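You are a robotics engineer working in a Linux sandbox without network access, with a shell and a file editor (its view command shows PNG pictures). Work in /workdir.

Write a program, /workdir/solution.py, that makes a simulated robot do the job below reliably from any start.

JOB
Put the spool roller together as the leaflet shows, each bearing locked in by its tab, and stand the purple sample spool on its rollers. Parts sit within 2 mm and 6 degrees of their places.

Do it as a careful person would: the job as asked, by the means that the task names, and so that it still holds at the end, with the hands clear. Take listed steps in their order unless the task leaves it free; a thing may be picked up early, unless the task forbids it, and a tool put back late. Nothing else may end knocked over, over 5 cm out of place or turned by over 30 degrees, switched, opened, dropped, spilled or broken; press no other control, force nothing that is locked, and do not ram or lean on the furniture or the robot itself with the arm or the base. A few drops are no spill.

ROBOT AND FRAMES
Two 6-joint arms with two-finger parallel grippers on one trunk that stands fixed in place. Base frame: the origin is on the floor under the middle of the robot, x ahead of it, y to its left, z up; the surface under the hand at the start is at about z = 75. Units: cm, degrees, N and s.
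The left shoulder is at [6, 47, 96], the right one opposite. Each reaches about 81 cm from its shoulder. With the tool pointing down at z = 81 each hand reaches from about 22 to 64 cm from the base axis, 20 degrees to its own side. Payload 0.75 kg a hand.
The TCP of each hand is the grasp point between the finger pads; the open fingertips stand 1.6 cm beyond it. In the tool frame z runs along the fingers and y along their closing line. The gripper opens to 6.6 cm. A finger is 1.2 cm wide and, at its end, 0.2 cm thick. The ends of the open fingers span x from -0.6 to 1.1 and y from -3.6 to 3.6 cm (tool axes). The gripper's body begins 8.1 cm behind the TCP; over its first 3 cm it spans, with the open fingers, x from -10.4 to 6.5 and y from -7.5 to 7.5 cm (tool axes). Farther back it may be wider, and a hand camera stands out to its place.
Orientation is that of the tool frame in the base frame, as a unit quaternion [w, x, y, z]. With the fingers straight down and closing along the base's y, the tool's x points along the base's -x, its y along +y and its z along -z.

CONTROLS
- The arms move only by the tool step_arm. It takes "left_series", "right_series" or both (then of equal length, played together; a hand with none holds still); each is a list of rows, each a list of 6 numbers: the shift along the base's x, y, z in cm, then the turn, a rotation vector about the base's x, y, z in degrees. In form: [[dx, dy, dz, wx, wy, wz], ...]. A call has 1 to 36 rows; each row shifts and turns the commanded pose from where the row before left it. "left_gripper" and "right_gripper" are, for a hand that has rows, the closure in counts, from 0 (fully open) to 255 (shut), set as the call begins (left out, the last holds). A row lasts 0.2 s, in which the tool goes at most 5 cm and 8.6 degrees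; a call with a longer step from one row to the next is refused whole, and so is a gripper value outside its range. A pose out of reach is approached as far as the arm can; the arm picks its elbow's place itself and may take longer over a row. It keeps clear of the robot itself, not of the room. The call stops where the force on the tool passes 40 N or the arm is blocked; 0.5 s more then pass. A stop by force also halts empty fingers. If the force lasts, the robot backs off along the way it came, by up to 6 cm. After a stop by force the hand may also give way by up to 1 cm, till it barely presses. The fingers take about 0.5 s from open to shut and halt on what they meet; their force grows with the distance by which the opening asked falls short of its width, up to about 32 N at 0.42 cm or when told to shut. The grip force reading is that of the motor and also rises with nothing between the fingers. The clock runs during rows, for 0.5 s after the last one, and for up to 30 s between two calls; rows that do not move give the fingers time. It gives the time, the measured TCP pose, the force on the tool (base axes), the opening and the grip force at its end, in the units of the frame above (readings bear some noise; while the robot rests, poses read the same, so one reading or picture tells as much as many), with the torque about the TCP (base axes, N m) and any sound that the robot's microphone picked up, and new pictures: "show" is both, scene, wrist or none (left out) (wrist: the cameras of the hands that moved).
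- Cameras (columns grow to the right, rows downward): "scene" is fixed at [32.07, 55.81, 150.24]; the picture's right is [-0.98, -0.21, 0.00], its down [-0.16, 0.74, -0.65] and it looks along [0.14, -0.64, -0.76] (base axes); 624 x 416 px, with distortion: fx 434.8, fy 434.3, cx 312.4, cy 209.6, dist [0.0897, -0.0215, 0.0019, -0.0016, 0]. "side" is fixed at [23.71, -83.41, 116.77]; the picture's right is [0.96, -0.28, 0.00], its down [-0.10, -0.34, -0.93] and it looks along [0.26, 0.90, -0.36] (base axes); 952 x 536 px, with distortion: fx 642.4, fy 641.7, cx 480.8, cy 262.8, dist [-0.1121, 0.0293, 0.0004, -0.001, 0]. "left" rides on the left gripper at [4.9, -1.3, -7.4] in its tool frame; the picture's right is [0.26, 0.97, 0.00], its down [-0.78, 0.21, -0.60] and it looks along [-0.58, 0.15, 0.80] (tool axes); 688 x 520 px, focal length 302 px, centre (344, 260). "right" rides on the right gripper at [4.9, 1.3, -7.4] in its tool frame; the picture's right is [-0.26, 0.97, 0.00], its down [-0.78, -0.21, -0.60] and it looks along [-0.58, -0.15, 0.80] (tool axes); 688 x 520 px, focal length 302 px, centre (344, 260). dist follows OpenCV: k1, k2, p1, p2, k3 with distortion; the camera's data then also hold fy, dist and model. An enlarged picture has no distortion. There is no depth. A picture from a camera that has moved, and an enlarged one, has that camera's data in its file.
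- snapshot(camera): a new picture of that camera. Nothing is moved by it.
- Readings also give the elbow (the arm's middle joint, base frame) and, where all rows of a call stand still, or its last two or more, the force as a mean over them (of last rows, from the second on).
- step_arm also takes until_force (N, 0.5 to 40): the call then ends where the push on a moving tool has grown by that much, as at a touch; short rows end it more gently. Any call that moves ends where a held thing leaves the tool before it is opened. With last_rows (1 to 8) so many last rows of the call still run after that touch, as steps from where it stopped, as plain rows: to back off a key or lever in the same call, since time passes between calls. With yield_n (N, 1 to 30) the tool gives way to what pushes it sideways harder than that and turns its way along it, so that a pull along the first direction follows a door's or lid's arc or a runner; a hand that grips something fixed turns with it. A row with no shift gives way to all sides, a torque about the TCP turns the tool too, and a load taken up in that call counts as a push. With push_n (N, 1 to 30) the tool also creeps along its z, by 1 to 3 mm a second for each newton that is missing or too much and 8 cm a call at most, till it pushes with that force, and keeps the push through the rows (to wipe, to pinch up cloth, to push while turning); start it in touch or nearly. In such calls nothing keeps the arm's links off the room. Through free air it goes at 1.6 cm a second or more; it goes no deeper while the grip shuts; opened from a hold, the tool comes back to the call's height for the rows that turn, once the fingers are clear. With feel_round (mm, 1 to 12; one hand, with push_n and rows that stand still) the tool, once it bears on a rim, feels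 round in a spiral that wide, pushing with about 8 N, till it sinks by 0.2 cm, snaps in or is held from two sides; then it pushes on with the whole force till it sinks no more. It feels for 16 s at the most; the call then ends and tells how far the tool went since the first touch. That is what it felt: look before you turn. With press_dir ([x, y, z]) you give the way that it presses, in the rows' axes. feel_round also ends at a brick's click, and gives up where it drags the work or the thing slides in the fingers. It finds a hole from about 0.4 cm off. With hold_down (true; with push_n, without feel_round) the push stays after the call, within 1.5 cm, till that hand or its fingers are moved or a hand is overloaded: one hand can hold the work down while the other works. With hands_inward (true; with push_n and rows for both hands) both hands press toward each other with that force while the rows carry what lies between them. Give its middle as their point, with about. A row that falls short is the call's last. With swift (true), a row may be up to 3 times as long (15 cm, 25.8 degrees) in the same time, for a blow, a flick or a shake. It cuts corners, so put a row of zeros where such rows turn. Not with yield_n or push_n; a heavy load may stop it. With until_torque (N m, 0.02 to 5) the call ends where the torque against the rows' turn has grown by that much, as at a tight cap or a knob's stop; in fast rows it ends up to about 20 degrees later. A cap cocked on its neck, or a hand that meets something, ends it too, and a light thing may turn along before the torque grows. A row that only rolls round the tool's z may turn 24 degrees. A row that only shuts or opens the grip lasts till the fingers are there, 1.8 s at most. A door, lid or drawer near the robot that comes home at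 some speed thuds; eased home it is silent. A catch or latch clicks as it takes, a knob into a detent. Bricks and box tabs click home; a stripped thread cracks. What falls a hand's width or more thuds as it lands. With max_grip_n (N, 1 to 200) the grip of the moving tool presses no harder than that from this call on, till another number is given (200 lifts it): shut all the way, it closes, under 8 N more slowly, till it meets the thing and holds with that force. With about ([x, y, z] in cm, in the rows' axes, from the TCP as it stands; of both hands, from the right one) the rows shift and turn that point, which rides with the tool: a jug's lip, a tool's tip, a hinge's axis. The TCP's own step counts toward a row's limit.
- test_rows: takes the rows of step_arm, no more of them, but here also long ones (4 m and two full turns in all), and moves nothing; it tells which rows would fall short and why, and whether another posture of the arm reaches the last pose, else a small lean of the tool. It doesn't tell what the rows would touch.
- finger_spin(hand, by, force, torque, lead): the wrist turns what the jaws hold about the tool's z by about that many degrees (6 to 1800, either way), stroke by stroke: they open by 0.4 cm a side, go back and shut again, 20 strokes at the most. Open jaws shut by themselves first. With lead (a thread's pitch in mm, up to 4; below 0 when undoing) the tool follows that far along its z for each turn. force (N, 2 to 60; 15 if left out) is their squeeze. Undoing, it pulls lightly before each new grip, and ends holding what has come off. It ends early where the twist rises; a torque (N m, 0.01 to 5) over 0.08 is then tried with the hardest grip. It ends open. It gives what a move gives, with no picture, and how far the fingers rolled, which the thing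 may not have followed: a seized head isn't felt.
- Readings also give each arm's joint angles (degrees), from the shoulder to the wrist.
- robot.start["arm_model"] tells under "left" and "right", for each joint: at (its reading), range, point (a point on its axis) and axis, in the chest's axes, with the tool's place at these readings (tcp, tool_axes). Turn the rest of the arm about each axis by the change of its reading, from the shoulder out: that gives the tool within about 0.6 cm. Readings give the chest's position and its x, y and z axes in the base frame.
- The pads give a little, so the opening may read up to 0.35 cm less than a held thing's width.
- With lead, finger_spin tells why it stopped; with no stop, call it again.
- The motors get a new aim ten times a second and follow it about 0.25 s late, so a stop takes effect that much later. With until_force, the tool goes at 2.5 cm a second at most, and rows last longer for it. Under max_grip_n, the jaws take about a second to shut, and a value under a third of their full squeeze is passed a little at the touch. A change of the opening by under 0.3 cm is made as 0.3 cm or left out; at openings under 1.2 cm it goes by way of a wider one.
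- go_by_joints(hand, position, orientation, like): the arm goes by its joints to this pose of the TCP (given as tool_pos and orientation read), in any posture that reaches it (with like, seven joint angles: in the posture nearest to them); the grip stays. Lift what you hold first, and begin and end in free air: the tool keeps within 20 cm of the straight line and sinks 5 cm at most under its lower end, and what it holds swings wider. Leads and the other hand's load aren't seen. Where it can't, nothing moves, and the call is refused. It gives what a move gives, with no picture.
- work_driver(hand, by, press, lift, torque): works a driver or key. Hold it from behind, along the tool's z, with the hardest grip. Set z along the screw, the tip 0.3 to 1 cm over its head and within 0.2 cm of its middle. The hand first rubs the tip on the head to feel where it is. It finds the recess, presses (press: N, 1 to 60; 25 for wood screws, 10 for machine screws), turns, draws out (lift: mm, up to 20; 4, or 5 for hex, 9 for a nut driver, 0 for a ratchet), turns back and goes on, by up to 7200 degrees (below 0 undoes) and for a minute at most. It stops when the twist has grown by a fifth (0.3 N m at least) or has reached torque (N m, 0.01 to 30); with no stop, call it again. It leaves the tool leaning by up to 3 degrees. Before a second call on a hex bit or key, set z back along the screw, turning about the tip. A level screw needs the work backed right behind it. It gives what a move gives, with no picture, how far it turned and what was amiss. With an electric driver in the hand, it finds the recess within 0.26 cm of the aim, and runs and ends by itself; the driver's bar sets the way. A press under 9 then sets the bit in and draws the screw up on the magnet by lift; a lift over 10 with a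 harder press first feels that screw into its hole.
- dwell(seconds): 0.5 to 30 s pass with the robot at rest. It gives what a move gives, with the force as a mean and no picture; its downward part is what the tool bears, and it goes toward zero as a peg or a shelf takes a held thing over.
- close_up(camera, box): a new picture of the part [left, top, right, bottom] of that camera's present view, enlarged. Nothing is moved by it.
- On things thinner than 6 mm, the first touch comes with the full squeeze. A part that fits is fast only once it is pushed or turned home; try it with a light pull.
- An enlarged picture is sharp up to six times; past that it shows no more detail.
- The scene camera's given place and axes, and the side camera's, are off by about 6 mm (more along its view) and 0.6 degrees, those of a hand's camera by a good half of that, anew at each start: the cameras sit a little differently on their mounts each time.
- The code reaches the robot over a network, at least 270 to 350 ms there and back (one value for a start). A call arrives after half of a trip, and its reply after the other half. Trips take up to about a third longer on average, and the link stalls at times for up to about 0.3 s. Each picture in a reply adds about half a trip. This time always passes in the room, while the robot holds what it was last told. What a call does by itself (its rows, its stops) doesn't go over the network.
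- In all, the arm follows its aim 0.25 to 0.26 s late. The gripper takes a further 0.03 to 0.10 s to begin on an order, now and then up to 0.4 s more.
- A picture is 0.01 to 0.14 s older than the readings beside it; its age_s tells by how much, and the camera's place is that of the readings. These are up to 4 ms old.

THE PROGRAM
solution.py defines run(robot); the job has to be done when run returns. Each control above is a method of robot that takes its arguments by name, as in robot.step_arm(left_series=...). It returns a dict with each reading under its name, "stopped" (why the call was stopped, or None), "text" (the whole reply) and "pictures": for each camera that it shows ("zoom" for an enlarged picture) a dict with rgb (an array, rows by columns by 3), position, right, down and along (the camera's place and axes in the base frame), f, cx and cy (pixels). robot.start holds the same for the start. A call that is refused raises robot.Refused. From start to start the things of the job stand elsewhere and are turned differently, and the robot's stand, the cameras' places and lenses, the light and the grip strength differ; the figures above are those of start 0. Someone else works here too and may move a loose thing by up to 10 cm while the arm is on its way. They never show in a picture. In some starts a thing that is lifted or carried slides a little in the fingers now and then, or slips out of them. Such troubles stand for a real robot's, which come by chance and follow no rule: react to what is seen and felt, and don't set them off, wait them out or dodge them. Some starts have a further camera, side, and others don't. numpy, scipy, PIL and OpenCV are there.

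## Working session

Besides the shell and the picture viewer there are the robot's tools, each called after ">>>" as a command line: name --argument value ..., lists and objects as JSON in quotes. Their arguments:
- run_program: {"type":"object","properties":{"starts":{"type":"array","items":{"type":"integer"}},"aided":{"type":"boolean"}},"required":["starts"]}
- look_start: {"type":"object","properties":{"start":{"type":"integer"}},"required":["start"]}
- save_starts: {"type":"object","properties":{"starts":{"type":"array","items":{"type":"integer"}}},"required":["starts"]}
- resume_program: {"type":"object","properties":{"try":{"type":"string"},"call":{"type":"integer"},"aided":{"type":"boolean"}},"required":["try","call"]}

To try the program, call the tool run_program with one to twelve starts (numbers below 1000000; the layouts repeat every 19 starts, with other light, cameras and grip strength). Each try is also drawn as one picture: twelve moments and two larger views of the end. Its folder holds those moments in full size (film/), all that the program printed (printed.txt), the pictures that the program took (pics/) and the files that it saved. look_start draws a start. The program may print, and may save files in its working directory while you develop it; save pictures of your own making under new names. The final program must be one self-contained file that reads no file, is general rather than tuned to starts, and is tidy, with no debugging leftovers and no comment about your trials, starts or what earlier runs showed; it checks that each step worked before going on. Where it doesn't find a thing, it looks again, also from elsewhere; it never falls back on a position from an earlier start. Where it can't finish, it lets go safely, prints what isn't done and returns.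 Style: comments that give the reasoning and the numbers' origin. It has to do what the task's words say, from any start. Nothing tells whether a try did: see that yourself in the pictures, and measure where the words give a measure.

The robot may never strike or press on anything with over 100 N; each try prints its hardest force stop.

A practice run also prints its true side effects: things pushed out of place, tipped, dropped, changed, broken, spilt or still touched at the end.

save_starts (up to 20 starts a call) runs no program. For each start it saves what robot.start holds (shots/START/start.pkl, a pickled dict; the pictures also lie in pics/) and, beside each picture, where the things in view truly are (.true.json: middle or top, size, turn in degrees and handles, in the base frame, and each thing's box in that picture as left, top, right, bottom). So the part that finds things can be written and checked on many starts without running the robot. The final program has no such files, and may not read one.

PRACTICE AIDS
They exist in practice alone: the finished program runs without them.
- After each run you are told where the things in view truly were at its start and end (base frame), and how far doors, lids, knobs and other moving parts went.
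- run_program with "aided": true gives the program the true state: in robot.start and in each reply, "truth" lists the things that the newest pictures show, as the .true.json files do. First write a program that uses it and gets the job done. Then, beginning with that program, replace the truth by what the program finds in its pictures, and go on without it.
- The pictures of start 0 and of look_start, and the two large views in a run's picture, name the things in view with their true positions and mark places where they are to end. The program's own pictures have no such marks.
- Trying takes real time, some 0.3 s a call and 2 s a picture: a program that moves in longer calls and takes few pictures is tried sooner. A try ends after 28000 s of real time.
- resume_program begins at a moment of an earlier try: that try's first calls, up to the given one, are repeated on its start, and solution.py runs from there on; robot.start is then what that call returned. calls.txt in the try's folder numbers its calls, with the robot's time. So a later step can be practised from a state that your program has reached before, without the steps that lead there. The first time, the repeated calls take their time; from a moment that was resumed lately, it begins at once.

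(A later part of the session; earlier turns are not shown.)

View /tmp/m.png

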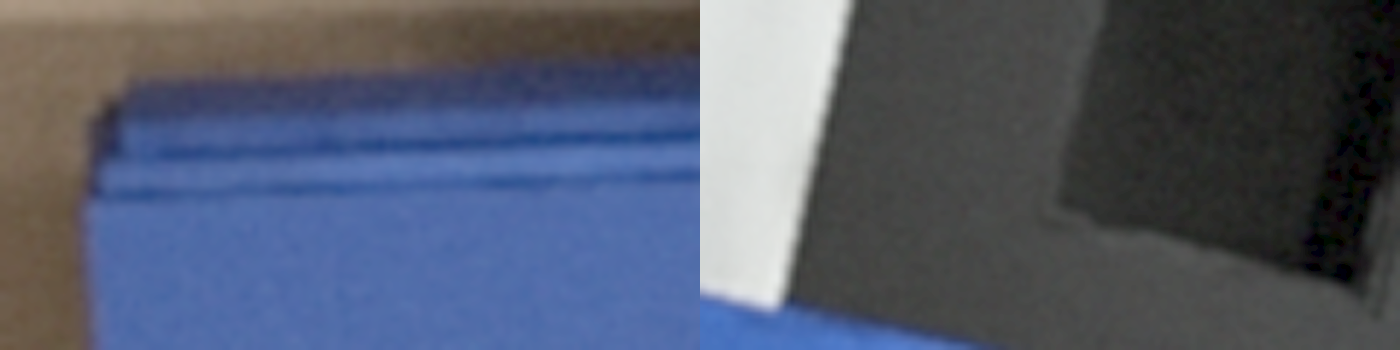

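```bash
cd /workdir/dev; ls; wc -l src/*
```

```text
a1.py
a2.py
a3.py
base.py
base_fit.pkl
bearing_fit.pkl
build.sh
cal.pkl
cmp.py
cp.py
dbg.py
dev.py
e.py
e1.py
e10.py
e11.py
e12.py
e13.py
e14.py
e2.py
e3.py
e4.py
e5.py
e6.py
e7.py
e8.py
e9.py
ed.py
fn.sh
frame_fit.pkl
full.py
geo.py
guide_fit.pkl
ld.py
lib.py
lint.py
m_fing.py
m_frame.py
m_rest.py
mont.py
off.py
olddev.py
quiet.py
rawof.py
roller_fit.pkl
shape.py
sm.py
spool_fit.pkl
src
src_bak1
src_bak2
src_bak3
t1.py
t10.py
t2.py
t3.py
t4.py
t5.py
t6.py
t7.py
t8.py
t9.py
tab_fit.pkl
truth.pkl
x.py
  108 src/10_geo.py
  361 src/20_shapes.py
  235 src/30_arm.py
  238 src/40_vision.py
  107 src/50_kinds.py
   59 src/60_calib.py
  277 src/70_cell.py
  132 src/80_plan.py
  124 src/85_hands.py
  293 src/90_job.py
 1934 total
```

```bash
cd /workdir/dev; cat src/10_geo.py src/20_shapes.py
```

```text
"""Put the spool roller together as the leaflet shows and stand the sample spool on it."""
import collections
import copy
import functools
import itertools
import math

import cv2
import numpy as np
from scipy.ndimage import gaussian_filter1d
from scipy.spatial import ConvexHull

X, Y, UP = np.eye(3)
RAD = math.pi / 180


def rot(vector):
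    """The rotation matrix of a rotation vector in degrees."""
    return cv2.Rodrigues(np.asarray(vector, float) * RAD)[0]


def rotvec(R):
    return cv2.Rodrigues(np.ascontiguousarray(R))[0].ravel() / RAD


def pose(turn=(0, 0, 0), at=(0, 0, 0)):
    """A 4 x 4 pose from a rotation (matrix or vector) and a place."""
    T = np.eye(4)
    T[:3, :3] = turn if np.ndim(turn) == 2 else rot(turn)
    T[:3, 3] = at
    return T


def inv(T):
    return pose(T[:3, :3].T, -T[:3, :3].T @ T[:3, 3])


def carry(T, points):
    return np.asarray(points) @ T[:3, :3].T + T[:3, 3]


def nudge(T, step):
    """T shifted by step[:3] and turned in place by step[3:], both along the outer axes."""
    return pose(rot(step[3:]) @ T[:3, :3], T[:3, 3] + step[:3])


def shifted(T, by):
    return pose(T[:3, :3], T[:3, 3] + by)


def back_off(T, by):
    return T @ pose(at=(0, 0, -by))


def about(pivot, turn, by=(0, 0, 0)):
    """The motion that turns about a point and then shifts."""
    return pose(turn, np.add(pivot, by)) @ pose(at=np.negative(pivot))


def heading(T):
    return math.atan2(T[1, 0], T[0, 0]) / RAD


def level(T, z):
    """T set upright at that height."""
    return pose((0, 0, heading(T)), (*T[:2, 3], z))


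def apart(T, T0):
    """The nudge that takes T0 to T."""
    return np.concatenate([T[:3, 3] - T0[:3, 3], rotvec(T[:3, :3] @ T0[:3, :3].T)])


def unit(v):
    return v / (np.linalg.norm(v, axis=-1, keepdims=True) + 1e-12)


def norm(v):
    return float(np.linalg.norm(v))


def angle(a, b):
    return math.acos(np.clip(unit(a) @ unit(b), -1, 1)) / RAD


def spread(sigmas, T=None, pivot=None):
    """The covariance of a nudge of T, from deviations along and about the axes of pivot."""
    cov = np.diag(np.square(sigmas, dtype=float))
    if T is None:
        return cov
    pivot = T if pivot is None else pivot
    A = np.kron(np.eye(2), pivot[:3, :3])
    A[:3, 3:] = np.cross(pivot[:3, :3].T, T[:3, 3] - pivot[:3, 3]).T * RAD
    return A @ cov @ A.T


def blurred(info, cov):
    """What is left of an information matrix once an error of covariance cov is added."""
    return info - info @ np.linalg.solve(info + np.linalg.inv(cov), info)


def fuse(expected, cov, seen, info):
    """Weigh a pose seen against one expected; gives the result and their misfit in deviations."""
    miss = apart(seen, expected)
    step = np.linalg.solve(np.linalg.inv(cov) + info, info @ miss)
    return nudge(expected, step), math.sqrt(max(0.0, miss @ blurred(info, cov) @ miss))


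AXES = {'x': (1, 2, 0), 'y': (2, 0, 1), 'z': (0, 1, 2)}


def lift(axis, flat, height):
    """Points in space from points in the plane across an axis."""
    points = np.zeros((len(flat), 3))
    a, b, c = AXES[axis]
    points[:, a], points[:, b], points[:, c] = flat[:, 0], flat[:, 1], height
    return points


def polygon(centre, radius, corners):
    turn = (np.arange(corners) + 0.5) * 2 * np.pi / corners
    return np.c_[np.cos(turn), np.sin(turn)] * radius + centre


def hull(points):
    """The planes (normal, distance) of the convex body round these points."""
    return np.unique(np.round(ConvexHull(points).equations * [1, 1, 1, -1], 6) + 0.0, axis=0)


def drum(axis, centre, radius, start, end):
    flat = polygon(centre, radius, 48 if radius > 3 else 24)
    return hull(np.vstack([lift(axis, flat, start), lift(axis, flat, end)]))


class Shape:
    """A body of convex pieces, each less an optional convex cut, with points along its edges."""

    face = None

    def __init__(self, spacing):
        self.spacing = spacing
        self.pieces, self.drums, self.lines = [], [], []

    def line(self, a, b, drawn=False):
        a, b = np.array(a, float), np.array(b, float)
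        n = max(1, round(norm(b - a) / self.spacing))
        self.lines.append((a + np.outer((np.arange(n) + 0.5) / n, b - a),
                           np.tile(unit(b - a), (n, 1)), np.full(n, drawn)))

    def circle(self, axis, centre, radius, height, drawn=False):
        rim = polygon(0, 1, max(12, round(2 * np.pi * radius / self.spacing)))
        self.lines.append((lift(axis, rim * radius + centre, height),
                           lift(axis, rim[:, ::-1] * [-1, 1], 0), np.full(len(rim), drawn)))

    def loft(self, bottom, top, cut=None, edges=True):
        self.pieces.append((hull(np.vstack([bottom, top])), cut))
        for i in range(len(top) if edges else 0):
            self.line(bottom[i - 1], bottom[i])
            self.line(top[i - 1], top[i])
            self.line(bottom[i], top[i])

    def prism(self, axis, corners, start, end, **options):
        corners = np.array(corners, float)
        self.loft(lift(axis, corners, start), lift(axis, corners, end), **options)

    def box(self, x0, x1, y0, y1, z0, z1, **options):
        self.prism('z', [(x0, y0), (x1, y0), (x1, y1), (x0, y1)], z0, z1, **options)

    def cylinder(self, axis, centre, radius, start, end, cut=None, rims=True):
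        self.pieces.append((drum(axis, centre, radius, start, end), cut))
        for height in (start, end) if rims else ():
            self.circle(axis, centre, radius, height)
        n = max(2, round(abs(end - start) / self.spacing))
        self.drums.append((axis, np.array(centre, float), radius,
                           start + (np.arange(n) + 0.5) / n * (end - start)))

    def done(self):
        """Keep the points on real edges: a small ring round those is not half full, nor all."""
        points, tangents, drawn = map(np.concatenate, zip(*self.lines))
        a = unit(np.cross(tangents, np.eye(3)[np.abs(tangents).argmin(1)]))
        ring = polygon(0, 1, 16)
        ring = a[:, None] * ring[:, :1] + np.cross(tangents, a)[:, None] * ring[:, 1:]
        solid = self.distance(points[:, None] + 0.03 * ring) < 1e-6
        count = solid.sum(1)
        keep = drawn | ((count > 0) & (count <= 6)) | ((count >= 10) & (count <= 14))
        first = np.unique(np.round(points / 0.02).astype(int), axis=0, return_index=True)[1]
        keep &= np.isin(np.arange(len(points)), first)
        self.points, self.tangents = points[keep], tangents[keep]
        self.outward = unit((ring * ~solid[..., None]).sum(1)[keep])
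        self.skin = np.vstack([self.points] + [
            lift(axis, polygon(centre, radius, 12), height)
            for axis, centre, radius, heights in self.drums for height in heights[::4]])
        self.low, self.high = self.skin.min(0), self.skin.max(0)
        self.centre = (self.low + self.high) / 2
        self.radius = np.linalg.norm(self.skin - self.centre, axis=1).max()
        return self

    def distance(self, points):
        """How far points lie outside the body; too little off corners, which errs safe."""
        nearest = np.full(points.shape[:-1], np.inf)
        for planes, cut in self.pieces:
            d = (points @ planes[:, :3].T - planes[:, 3]).max(-1)
            if cut is not None:
                d = np.maximum(d, -(points @ cut[:, :3].T - cut[:, 3]).max(-1))
            nearest = np.minimum(nearest, d)
        return nearest

    def nearest(self, points, far):
        """The least distance of these points, if it is under far."""
        near = points[((points > self.low - far) & (points < self.high + far)).all(1)]
        return min(far, self.distance(near).min()) if len(near) else far

    def edges(self, eye):
        """Points, tangents and outward ways of all edges, with the round sides seen from eye."""
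        found = [(self.points, self.tangents, self.outward)]
        for axis, centre, radius, heights in self.drums:
            x, y = eye[list(AXES[axis][:2])] - centre
            for side in (-1, 1):
                turn = math.atan2(y, x) + side * math.acos(radius / max(radius, math.hypot(x, y)))
                way = np.tile([math.cos(turn), math.sin(turn)], (len(heights), 1))
                found.append((lift(axis, centre + radius * way, heights),
                              lift(axis, 0 * way, 1), lift(axis, way, 0)))
        return map(np.concatenate, zip(*found))

    def hides(self, eye, points):
        """Which of the sight lines from eye to points pass through the body."""
        rays = (points - eye).astype(np.float32)
        along = np.clip(rays @ (self.centre - eye) / (rays * rays).sum(1), 0, 1)
        near = np.linalg.norm(eye + along[:, None] * rays - self.centre, axis=1) < self.radius + 0.3
        hidden = np.zeros(len(points), bool)

        def span(planes, rays):
            slope = planes[:, :3].astype(np.float32) @ rays.T + np.float32(1e-12)
            t = (planes[:, 3] - planes[:, :3] @ eye).astype(np.float32)[:, None] / slope
            return np.where(slope < 0, t, 0).max(0), np.where(slope > 0, t, 1).min(0).clip(max=1)

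        for planes, cut in self.pieces:
            left = np.flatnonzero(near & ~hidden)
            if not len(left):
                break
            enter, leave = span(planes, rays[left])
            hit = enter < leave
            if cut is not None and hit.any():
                cut_enter, cut_leave = span(cut, rays[left[hit]])
                hit[hit] = (cut_enter > enter[hit]) | (cut_leave < leave[hit])
            hidden[left[hit]] = True
        return hidden


class Group:
    """Several (shape, pose) as one rigid shape, to be fitted to a picture together."""

    face = None

    def __init__(self, members):
        self.members = members
        skin = np.vstack([carry(T, shape.skin) for shape, T in members])
        self.centre = (skin.min(0) + skin.max(0)) / 2
        self.radius = np.linalg.norm(skin - self.centre, axis=1).max()

    def edges(self, eye):
        found = []
        for shape, T in self.members:
            points, tangents, outward = shape.edges(carry(inv(T), eye))
            found.append((carry(T, points), tangents @ T[:3, :3].T, outward @ T[:3, :3].T))
        return map(np.concatenate, zip(*found))

    def hides(self, eye, points):
        return np.any([shape.hides(carry(inv(T), eye), carry(inv(T), points)) for shape, T in self.members], axis=0)


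def clearance(bodies, others, far=1.0):
    """The least gap between two lists of (shape, pose) and to the table, if it is under far."""
    for shape, T in bodies:
        middle = carry(T, shape.centre)
        if middle[2] - shape.radius < TABLE + far:
            far = min(far, (shape.skin @ T[2, :3]).min() + T[2, 3] - TABLE)
        for other, U in others:
            if far > 0 and norm(carry(U, other.centre) - middle) < shape.radius + other.radius + far:
                between = inv(U) @ T
                far = other.nearest(carry(between, shape.skin), far)
                far = shape.nearest(carry(inv(between), other.skin), far)
    return far


TABLE, TRAY_FLOOR = 75.0, 75.4
SEAT_X, SEAT_Z = 3.0, 3.4
SLOT_Y, SLOT_FLOOR, BASE_TOP = 3.65, 0.4, 1.3
HOLE_X = -5.64


def frame_shape():
    """Origin under the middle of the plate; x along it, y toward the housings, z up."""
    s = Shape(0.25)
    t = 0.567
    s.box(-5.2, 5.2, -t, t, 0, 1.4)
    for m in (-1, 1):
        c, seat = m * SEAT_X, (SEAT_Z, m * SEAT_X)
        pocket = drum('y', seat, 1.12, t - 0.72, 3)
        for k, end in ((m, m * 5.2), (-m, 0)):
            s.prism('y', [(1.4, end), (5, end), (5, c + k * 0.587), (4.8, c + k * 0.417),
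                          (1.4, c + k * 0.417)], -t, t, cut=pocket)
            s.box(c + k * 1.525, c + k * 1.9, t, 1.189, 2.8, 4.98)
            s.box(c + k * 1.213, c + k * 1.525, 0.93, 1.189, 2.8, 4.98)
            s.line((c + k * 0.934, t, 2.8), (c + k * 0.934, 1.937, 2.8))
        s.box(c - 0.417, c + 0.417, -t, t, 1.4, 2.98, cut=pocket)
        s.box(c - 1.9, c + 1.9, t, 1.937, 1.9, 2.8, cut=drum('y', seat, 1.11, t - 0.01, 3))
        for radius, y in ((1.12, t), (1.12, t - 0.72), (1.11, 1.937)):
            s.circle('y', seat, radius, y)
    return s.done()


def tab_shape():
    """Origin under the middle of the blade; x along its width, z up to the rounded head."""
    s = Shape(0.15)
    s.box(-1.5, 1.5, -0.15, 0.15, 0, 2.4)
    r = 0.1
    low, high = np.array([-1.1, -0.6, 2.4]) + r, np.array([1.1, 0.6, 3.6]) - r
    for axis, (a, b, c) in AXES.items():
        grown = np.eye(3)[c] * r
        s.box(*np.c_[low - grown, high + grown].ravel(), edges=False)
        for centre in itertools.product((low[a], high[a]), (low[b], high[b])):
            s.cylinder(axis, centre, r, low[c], high[c], rims=False)
    return s.done()


def bearing_shape():
    """A 608 bearing about the y axis, with the rims of its red seal."""
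    s = Shape(0.15)
    s.face = Y
    s.cylinder('y', (0, 0), 1.1, -0.35, 0.35, cut=drum('y', (0, 0), 0.4, -1, 1))
    for y, radius in itertools.product((-0.35, 0.35), (0.4, 0.6, 0.925)):
        s.circle('y', (0, 0), radius, y, drawn=True)
    return s.done()


def roller_shape():
    """Body, flanges and stubs about the y axis."""
    s = Shape(0.2)
    s.cylinder('y', (0, 0), 0.9, -2.7, 2.7)
    for m in (-1, 1):
        s.cylinder('y', (0, 0), 1.3, m * 2.7, m * 3.0)
        s.cylinder('y', (0, 0), 0.39, m * 3.0, m * 4.15)
    return s.done()


def guide_shape():
    """Origin under the post; the ring's axis lies along x."""
    s = Shape(0.15)
    s.box(-0.5, 0.5, -0.6, 0.6, 0, 2.9)
    s.cylinder('x', (0, 3.6), 1.0, -0.5, 0.5, cut=drum('x', (0, 3.6), 0.45, -1, 1))
    for x in (-0.5, 0.5):
        s.circle('x', (0, 3.6), 0.45, x)
    return s.done()


def base_shape():
    """Origin under the middle; the slots run along x, and the square hole lies at -x."""
    s = Shape(0.3)
    s.box(-6.6, 6.6, -6.5, 6.5, 0, SLOT_FLOOR, edges=False)
    for m in (-1, 1):
        for y0, y1 in ((0.62, 3.03), (4.27, 6.5)):
            s.box(-6.6, 6.6, m * y0, m * y1, 0, BASE_TOP, edges=False)
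        for k in (-1, 1):
            s.box(k * 5.24, k * 6.6, m * 3.03, m * 4.27, 0, BASE_TOP, edges=False)
            s.line((k * 5.24, m * 3.03, BASE_TOP), (k * 5.24, m * 4.27, BASE_TOP))
            s.line((-5.24, m * (SLOT_Y + k * 0.62), BASE_TOP), (5.24, m * (SLOT_Y + k * 0.62), BASE_TOP))
        s.box(m * 6.6, HOLE_X + m * 0.52, -0.62, 0.62, 0, BASE_TOP, edges=False)
        s.line((HOLE_X - 0.52, m * 0.62, BASE_TOP), (HOLE_X + 0.52, m * 0.62, BASE_TOP))
        s.line((HOLE_X + m * 0.52, -0.62, BASE_TOP), (HOLE_X + m * 0.52, 0.62, BASE_TOP))
        for z in (0, BASE_TOP):
            s.line((m * 6.6, -5.9, z), (m * 6.6, 5.9, z), drawn=True)
            s.line((-6, m * 6.5, z), (6, m * 6.5, z), drawn=True)
    return s.done()


def spool_shape():
    """Flanges and wound filament about the y axis."""
    s = Shape(0.5)
    hub = drum('y', (0, 0), 2.7, -4, 4)
    s.cylinder('y', (0, 0), 5.7, -2.21, 2.21, cut=hub)
    for m in (-1, 1):
        s.cylinder('y', (0, 0), 6.6, m * 2.21, m * 2.5, cut=hub)
        s.circle('y', (0, 0), 2.7, m * 2.5)
    return s.done()


def rails_shape(inner, outer, half_length, height):
    """Two low rails along y, on which a round part lies."""
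    s = Shape(0.25)
    for m in (-1, 1):
        s.box(m * inner, m * outer, -half_length, half_length, 0, height)
    return s.done()


def holder_shape(half_x, half_y, wall, height):
    """A low wall round the place of a part on a tray."""
    s = Shape(0.25)
    for m in (-1, 1):
        s.box(-half_x - wall, half_x + wall, m * half_y, m * (half_y + wall), 0, height)
        s.box(m * half_x, m * (half_x + wall), -half_y, half_y, 0, height)
    return s.done()


# Cross-sections of a finger in the tool's axes, from the tip back: z, x from and to, y from and to.
# Its inner face leans, so the tip touches first.
FINGER = [(1.6, -0.145, 0.85, 0, 0.155), (-2.5, -1.65, 1.64, 0.4, 2.0),
          (-3.6, -2.6, 2.6, 0.5, 3.1), (-8.1, -2.7, 2.7, 0.9, 3.6)]


def finger_sections(side, gap=0.0):
    return [np.array([(x1, y0, z), (x0, y0, z), (x0, y1, z), (x1, y1, z)]) * [1, side, 1] + [0, side * gap / 2, 0]
            for z, x0, x1, y0, y1 in FINGER]


def finger_shape(side):
    s = Shape(0.2)
    sections = finger_sections(side)
    s.loft(*sections[:2])
    s.spacing = 1.0
    s.loft(np.vstack(sections[1:3]), sections[3], edges=False)
    for i, k in itertools.product(range(4), (2, 3)):
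        s.line(sections[k][i], sections[k][i - 1], drawn=True)
        s.line(sections[k][i], sections[k - 1][i], drawn=True)
    return s.done()


def fingertips_shape(gap):
    """The ends of both fingers, whose straight edges show where the camera sits."""
    s = Shape(0.15)
    for side in (-1, 1):
        tip, middle = finger_sections(side, gap)[:2]
        s.loft(tip, middle, edges=False)
        for i in range(4):
            s.line(tip[i - 1], tip[i], drawn=True)
            s.line(tip[i], tip[i] + 0.7 * (middle[i] - tip[i]), drawn=True)
    return s.done()


def palm_shape():
    """The gripper's body, its camera and the wrist."""
    s = Shape(0.8)
    s.box(-2.4, 2.4, -7.6, 7.6, -10.4, -7.7)
    s.box(2.4, 6.6, -2.5, 2.5, -9.9, -7.1)
    s.box(-10.8, 3, -2.7, 2.7, -14.4, -9.9)
    s.box(-4, 4, -4, 4, -24, -14.4)
    return s.done()


def block(*bounds):
    s = Shape(2.0)
    s.box(*bounds)
    return s.done()


def tray_shape():
    s = holder_shape(9.5, 16.0, 0.5, 0.9)
    s.box(-10, 10, -16.5, 16.5, -0.4, 0, edges=False)
    return s


FINGERS = {side: finger_shape(side) for side in (-1, 1)}
PALM = palm_shape()
FOREARM_BODY = block(-3, 3, -3, 3, 0, 30)
STAND = block(0, 12.5, -60, 60, 76, 92)
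CLUTTER = block(20, 24, -60, 60, TABLE, 100)
```

```bash
cd /workdir/dev; cat src/30_arm.py
```

```text
UPPER_ARM, FOREARM, HAND = 30.594, 30.0, 20.0
ELBOW_BEND = 11.31
DOWN = np.diag([-1.0, 1.0, -1.0])
OPEN, PAD_X = 6.6, 0.35
PAD = np.array([PAD_X, 0, 1.2])
VIEW, FOCAL = np.array([688, 520]), 302.3
STIFFNESS = np.array([43, 265, 227, 78, 37, 10.4]) * 100 * RAD
DEAD_BAND = np.array([0.2, 0.72, 0.43, 0.1, 0.1, 0.3])
WEIGHT = np.array([[0, 0, 0, 0], [1.0, 0.46, 0.09, 0], [0, 0.62, 0, 0], [0, 0, 0.63, 0], [0, 0, 0.52, 0], [0, 0, 0, -0.23]])


class Stopped(Exception):
    """A move ended early."""


def play(orders, gap=None):
    """Send joint aims, a row each, to one arm or to both: orders is {arm: aims}."""
    rows = {arm: arm.rows(aims) for arm, aims in orders.items()}
    grips = {} if gap is None else {arm.name + '_gripper': round(255 * (1 - min(gap, OPEN) / OPEN)) for arm in orders}
    first = next(iter(orders))
    for i in range(0, len(rows[first]), 36):
        reply = first.robot.step_arm(**{arm.name + '_series': rows[arm][i:i + 36] for arm in orders}, **grips)
        for arm, aims in orders.items():
            arm.read(reply)
            arm.aim = aims[:i + 36][-1]
        if reply['stopped']:
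            for arm in orders:
                arm.take_aim()
            raise Stopped(reply['stopped'])
        # Friction alone shows as up to 15 N, and no step here needs more than 10 N besides.
        if max(norm(arm.force) for arm in orders) > 28:
            raise Stopped('the hand presses on something')


class Arm:
    """One arm, moved in true poses: its readings are corrected by what its camera has seen."""

    def __init__(self, robot, name):
        self.robot, self.name = robot, name
        self.side = 1 if name == 'left' else -1
        self.shoulder = np.array([6.0, 47.0 * self.side, 96.0])
        self.signs = np.array([-self.side, 1, 1, -self.side, 1, -self.side])
        self.read(robot.start)
        self.aim, self.way = self.q.copy(), np.zeros(6)
        self.sag, self.empty_sag = np.zeros(6), np.zeros(6)
        self.held, self.hold, self.grasp = None, None, None
        self.drawn_mount = inv(self.read_pose) @ camera_pose(robot.start['pictures'][name])
        self.set_errors(np.zeros(18))

    def set_errors(self, errors):
        """Offsets of the six joints, of the arm's foot (a nudge) and of the camera on its mount."""
        self.errors = errors
        self.foot = nudge(pose(at=self.shoulder), errors[6:12]) @ pose(at=-self.shoulder)
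        self.mount = nudge(self.drawn_mount, errors[12:])

    def links(self, q):
        """The tool's pose by the drawing, with each joint's axis and a point on it."""
        a = q * self.signs
        turned = rot((0, 0, a[0]))
        forearm = turned @ rot((0, a[1] + a[2], 0))
        rolled = forearm @ rot((0, 0, a[3]))
        R = rolled @ rot((0, a[4], 0)) @ rot((0, 0, a[5]))
        elbow = self.shoulder + UPPER_ARM * (turned @ rot((0, a[1] + ELBOW_BEND, 0)))[:, 2]
        wrist = elbow + FOREARM * forearm[:, 2]
        axes = np.array([UP, turned[:, 1], turned[:, 1], forearm[:, 2], rolled[:, 1], R[:, 2]])
        points = np.array([self.shoulder, self.shoulder, elbow, wrist, wrist, wrist])
        return pose(R, wrist + HAND * R[:, 2]), axes * self.signs[:, None], points

    def solve(self, T, least_bend=0.0):
        """The joint angles (elbow up) of a pose by the drawing; the arm stretches out if too far."""
        x, y, z = T[:3, 3] - HAND * T[:3, 2] - self.shoulder
        cos = (x * x + y * y + z * z - UPPER_ARM ** 2 - FOREARM ** 2) / (2 * UPPER_ARM * FOREARM)
        bend = max(least_bend * RAD, math.acos(min(1.0, max(-1.0, cos))))
        heading = math.atan2(y, x)
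        rise = math.atan2(math.hypot(x, y), z) - math.atan2(
            FOREARM * math.sin(bend), UPPER_ARM + FOREARM * math.cos(bend))
        M = (rot((0, 0, heading / RAD)) @ rot((0, (rise + bend) / RAD, 0))).T @ T[:3, :3]
        q = np.array([heading, rise, bend, math.atan2(M[1, 2], M[0, 2]),
                      math.acos(min(1.0, max(-1.0, M[2, 2]))), math.atan2(M[2, 1], -M[2, 0])])
        return q / RAD * self.signs + [0, -ELBOW_BEND, ELBOW_BEND, 0, 0, 0]

    def tool_at(self, q):
        return self.foot @ self.links(q + self.errors[:6])[0]

    def joints_for(self, T):
        return self.solve(inv(self.foot) @ T, 15) - self.errors[:6]

    def room(self, T):
        """By how many degrees the joints keep inside their working ranges at this pose."""
        q = self.joints_for(T)
        stretch = norm(T[:3, 3] - HAND * T[:3, 2] - carry(self.foot, self.shoulder))
        return min(np.min(q - [-60, -60, 0, -110, 18, -168]), np.min([130, 67, 160, 110, 121, 168] - q),
                   6 * (59.8 - stretch))

    @property
    def tool(self):
        return self.tool_at(self.q)

    def read(self, reply):
        w, *v = reply[self.name + '_orientation']
        turn = unit(np.array(v)) * 2 * math.atan2(norm(v), w) / RAD
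        self.read_pose = pose(turn, reply[self.name + '_tool_pos'])
        self.q = self.solve(self.read_pose)
        self.gap = reply[self.name + '_finger_gap']
        self.force = np.array(reply[self.name + '_contact_force'])
        self.reply = reply

    def rows(self, aims):
        poses = [self.links(q)[0] for q in [self.aim, *aims]]
        return [apart(b, a).tolist() for a, b in zip(poses, poses[1:])]

    def take_aim(self):
        """Give the arm its own pose as its aim, so that the aim is known again."""
        self.aim, self.way = self.q.copy(), np.zeros(6)
        self.read(self.robot.go_by_joints(hand=self.name, position=list(self.reply[self.name + '_tool_pos']),
                                          orientation=list(self.reply[self.name + '_orientation'])))

    def droop(self, q):
        """How far the aims must lead the joints to carry the arm's weight."""
        T, axes, points = self.links(q)
        levers = np.array([unit(points[2] - points[1]), unit(points[3] - points[2]), T[:3, 2], T[:3, 0]])
        return self.sag + (axes * (WEIGHT @ np.cross(levers, UP))).sum(1)

    def take_up_slack(self, way, aim):
        """The aim, moved across each joint's dead band to the side that the joint is to go."""
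        before, self.way = self.way, np.clip(way, -1, 1)
        return aim + DEAD_BAND * (self.way - before)

    def pressing(self, T, force, rows=3):
        """Aims that lead to T and beyond it by as much as makes the soft joints push with that force."""
        q = self.joints_for(T)
        _, axes, points = self.links(q)
        bend = np.cross(axes, carry(T, PAD) - points) @ force / STIFFNESS
        start = self.take_up_slack((q - self.q) / 0.1 + bend / DEAD_BAND, self.aim)
        goal = q + self.droop(q) + bend + DEAD_BAND * self.way
        return [start + (goal - start) * i / rows for i in range(rows + 1)]

    def press(self, force):
        play({self: self.pressing(self.tool, force)})

    def follow(self, path, speed=2.5, rest=2, learn=0.25, gap=None):
        """Move through joint angles in free air, at most speed cm a row, and learn the sag."""
        aims, before, last = [], self.q, self.aim
        for q in path:
            ready = self.take_up_slack((q - before) / 0.1, last)
            if not aims and speed <= 1.5:
                # Else the joints would set off one by one, and the hand stray by up to 4 mm.
                aims, last = [ready], ready
            goal = q + self.droop(q) + DEAD_BAND * self.way
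            step = apart(self.links(goal)[0], self.links(last)[0])
            n = math.ceil(max(norm(step[:3]) / speed, np.abs(goal - last).max() / (2.4 * speed),
                              norm(step[3:]) / 6.5, 1e-6))
            aims += [last + (goal - last) * (i + 1) / n for i in range(n)]
            start, before, last = before, q, goal
        play({self: aims + [last] * rest}, gap)
        slack = self.aim - self.q - self.droop(self.q)
        if learn and np.abs(slack).max() > 4:
            self.take_aim()
            raise Stopped(f'the {self.name} arm is held back')
        moved = np.abs(self.q - start) > 0.12
        expected = np.where(moved, DEAD_BAND * np.sign(self.q - start), np.clip(slack, -DEAD_BAND, DEAD_BAND))
        self.sag += (slack - expected) * learn

    def line(self, T, start=None):
        """Joint angles along the straight way to T."""
        start = self.tool if start is None else start
        step = apart(T, start)
        n = math.ceil(max(norm(step[:3]) / 2.0, norm(step[3:]) / 5, 1e-6))
        return [self.joints_for(nudge(start, step * (i + 1) / n)) for i in range(n)]

    def move(self, T, **options):
        self.follow(self.line(T), **options)

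    def glide(self, *poses, speed=0.25):
        """Move slowly through these poses, on a way where the tool may touch something."""
        path = [q for a, b in zip((self.tool, *poses), poses) for q in self.line(b, a)]
        self.follow(path, speed, rest=1, learn=0)

    def settle(self, T, point=PAD):
        """Correct until a point of the tool is where it would be at T; the joints scatter by 1 mm."""
        for _ in range(3):
            if norm((carry(self.tool, point) - carry(T, point)) * [1, 1, 0.6]) < 0.1:
                break
            self.follow([self.joints_for(T)], rest=1)

    def grip(self, gap):
        play({self: [self.aim] * 4}, gap)

    def take_up(self, thing, grasp, hold):
        """Note that the hand has a thing, at the pose hold in the tool's axes."""
        self.held, self.grasp, self.hold, self.empty_sag = thing, grasp, hold, self.sag.copy()

    def put_off(self):
        """Note that the hand bears its thing no more."""
        self.held.T, self.held, self.sag = self.tool @ self.hold, None, self.empty_sag

    def fingers(self, T=None, gap=None):
        """The fingers as (shape, pose), with the tool at T."""
        T, gap = self.tool if T is None else T, self.gap if gap is None else gap
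        return [(shape, T @ pose(at=(0, side * gap / 2, 0))) for side, shape in FINGERS.items()]

    def bulk(self, T):
        """The gripper's body and the forearm as (shape, pose), with the tool at T."""
        _, axes, points = self.links(self.joints_for(T) + self.errors[:6])
        along = unit(points[3] - points[2])
        forearm = self.foot @ pose(np.array([np.cross(axes[2], along), axes[2], along]).T, points[2])
        return [(PALM, T), (FOREARM_BODY, forearm)]

    def load(self, T):
        return [(self.held.shape, T @ self.hold)] if self.held else []

    def body(self, T, gap):
        return self.fingers(T, gap) + self.bulk(T) + self.load(T)

    def sight(self, point, turn, tilt):
        """A way from point to the camera: tilt off the vertical, and turned inward from the way to the shoulder."""
        x, y, _ = self.shoulder - point
        return rot((0, 0, math.atan2(y, x) / RAD + self.side * turn)) @ rot((0, tilt, 0)) @ UP

    def picture(self, point=None, radius=None):
        """A picture of the whole view, or an enlarged one of that radius round a point."""
        if point is None:
            reply = self.robot.snapshot(camera=self.name)
        else:
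            x, y, z = carry(inv(self.tool @ self.mount), point)
            z = max(z, 1.0)
            half = VIEW / 2 * np.clip(radius * FOCAL / z / (VIEW[1] / 2), 1 / 6, 1)
            middle = np.clip(VIEW / 2 + np.array([x, y]) * FOCAL / z, half, VIEW - half)
            reply = self.robot.close_up(camera=self.name, box=[round(v) for v in (*(middle - half), *(middle + half))])
        raw, = reply['pictures'].values()
        # The arm creeps a little between calls; the camera's given place tells how far.
        self.q = self.solve(camera_pose(raw) @ inv(self.drawn_mount))
        return Picture(raw, self.tool @ self.mount, self.fingers() + self.load(self.tool))
```

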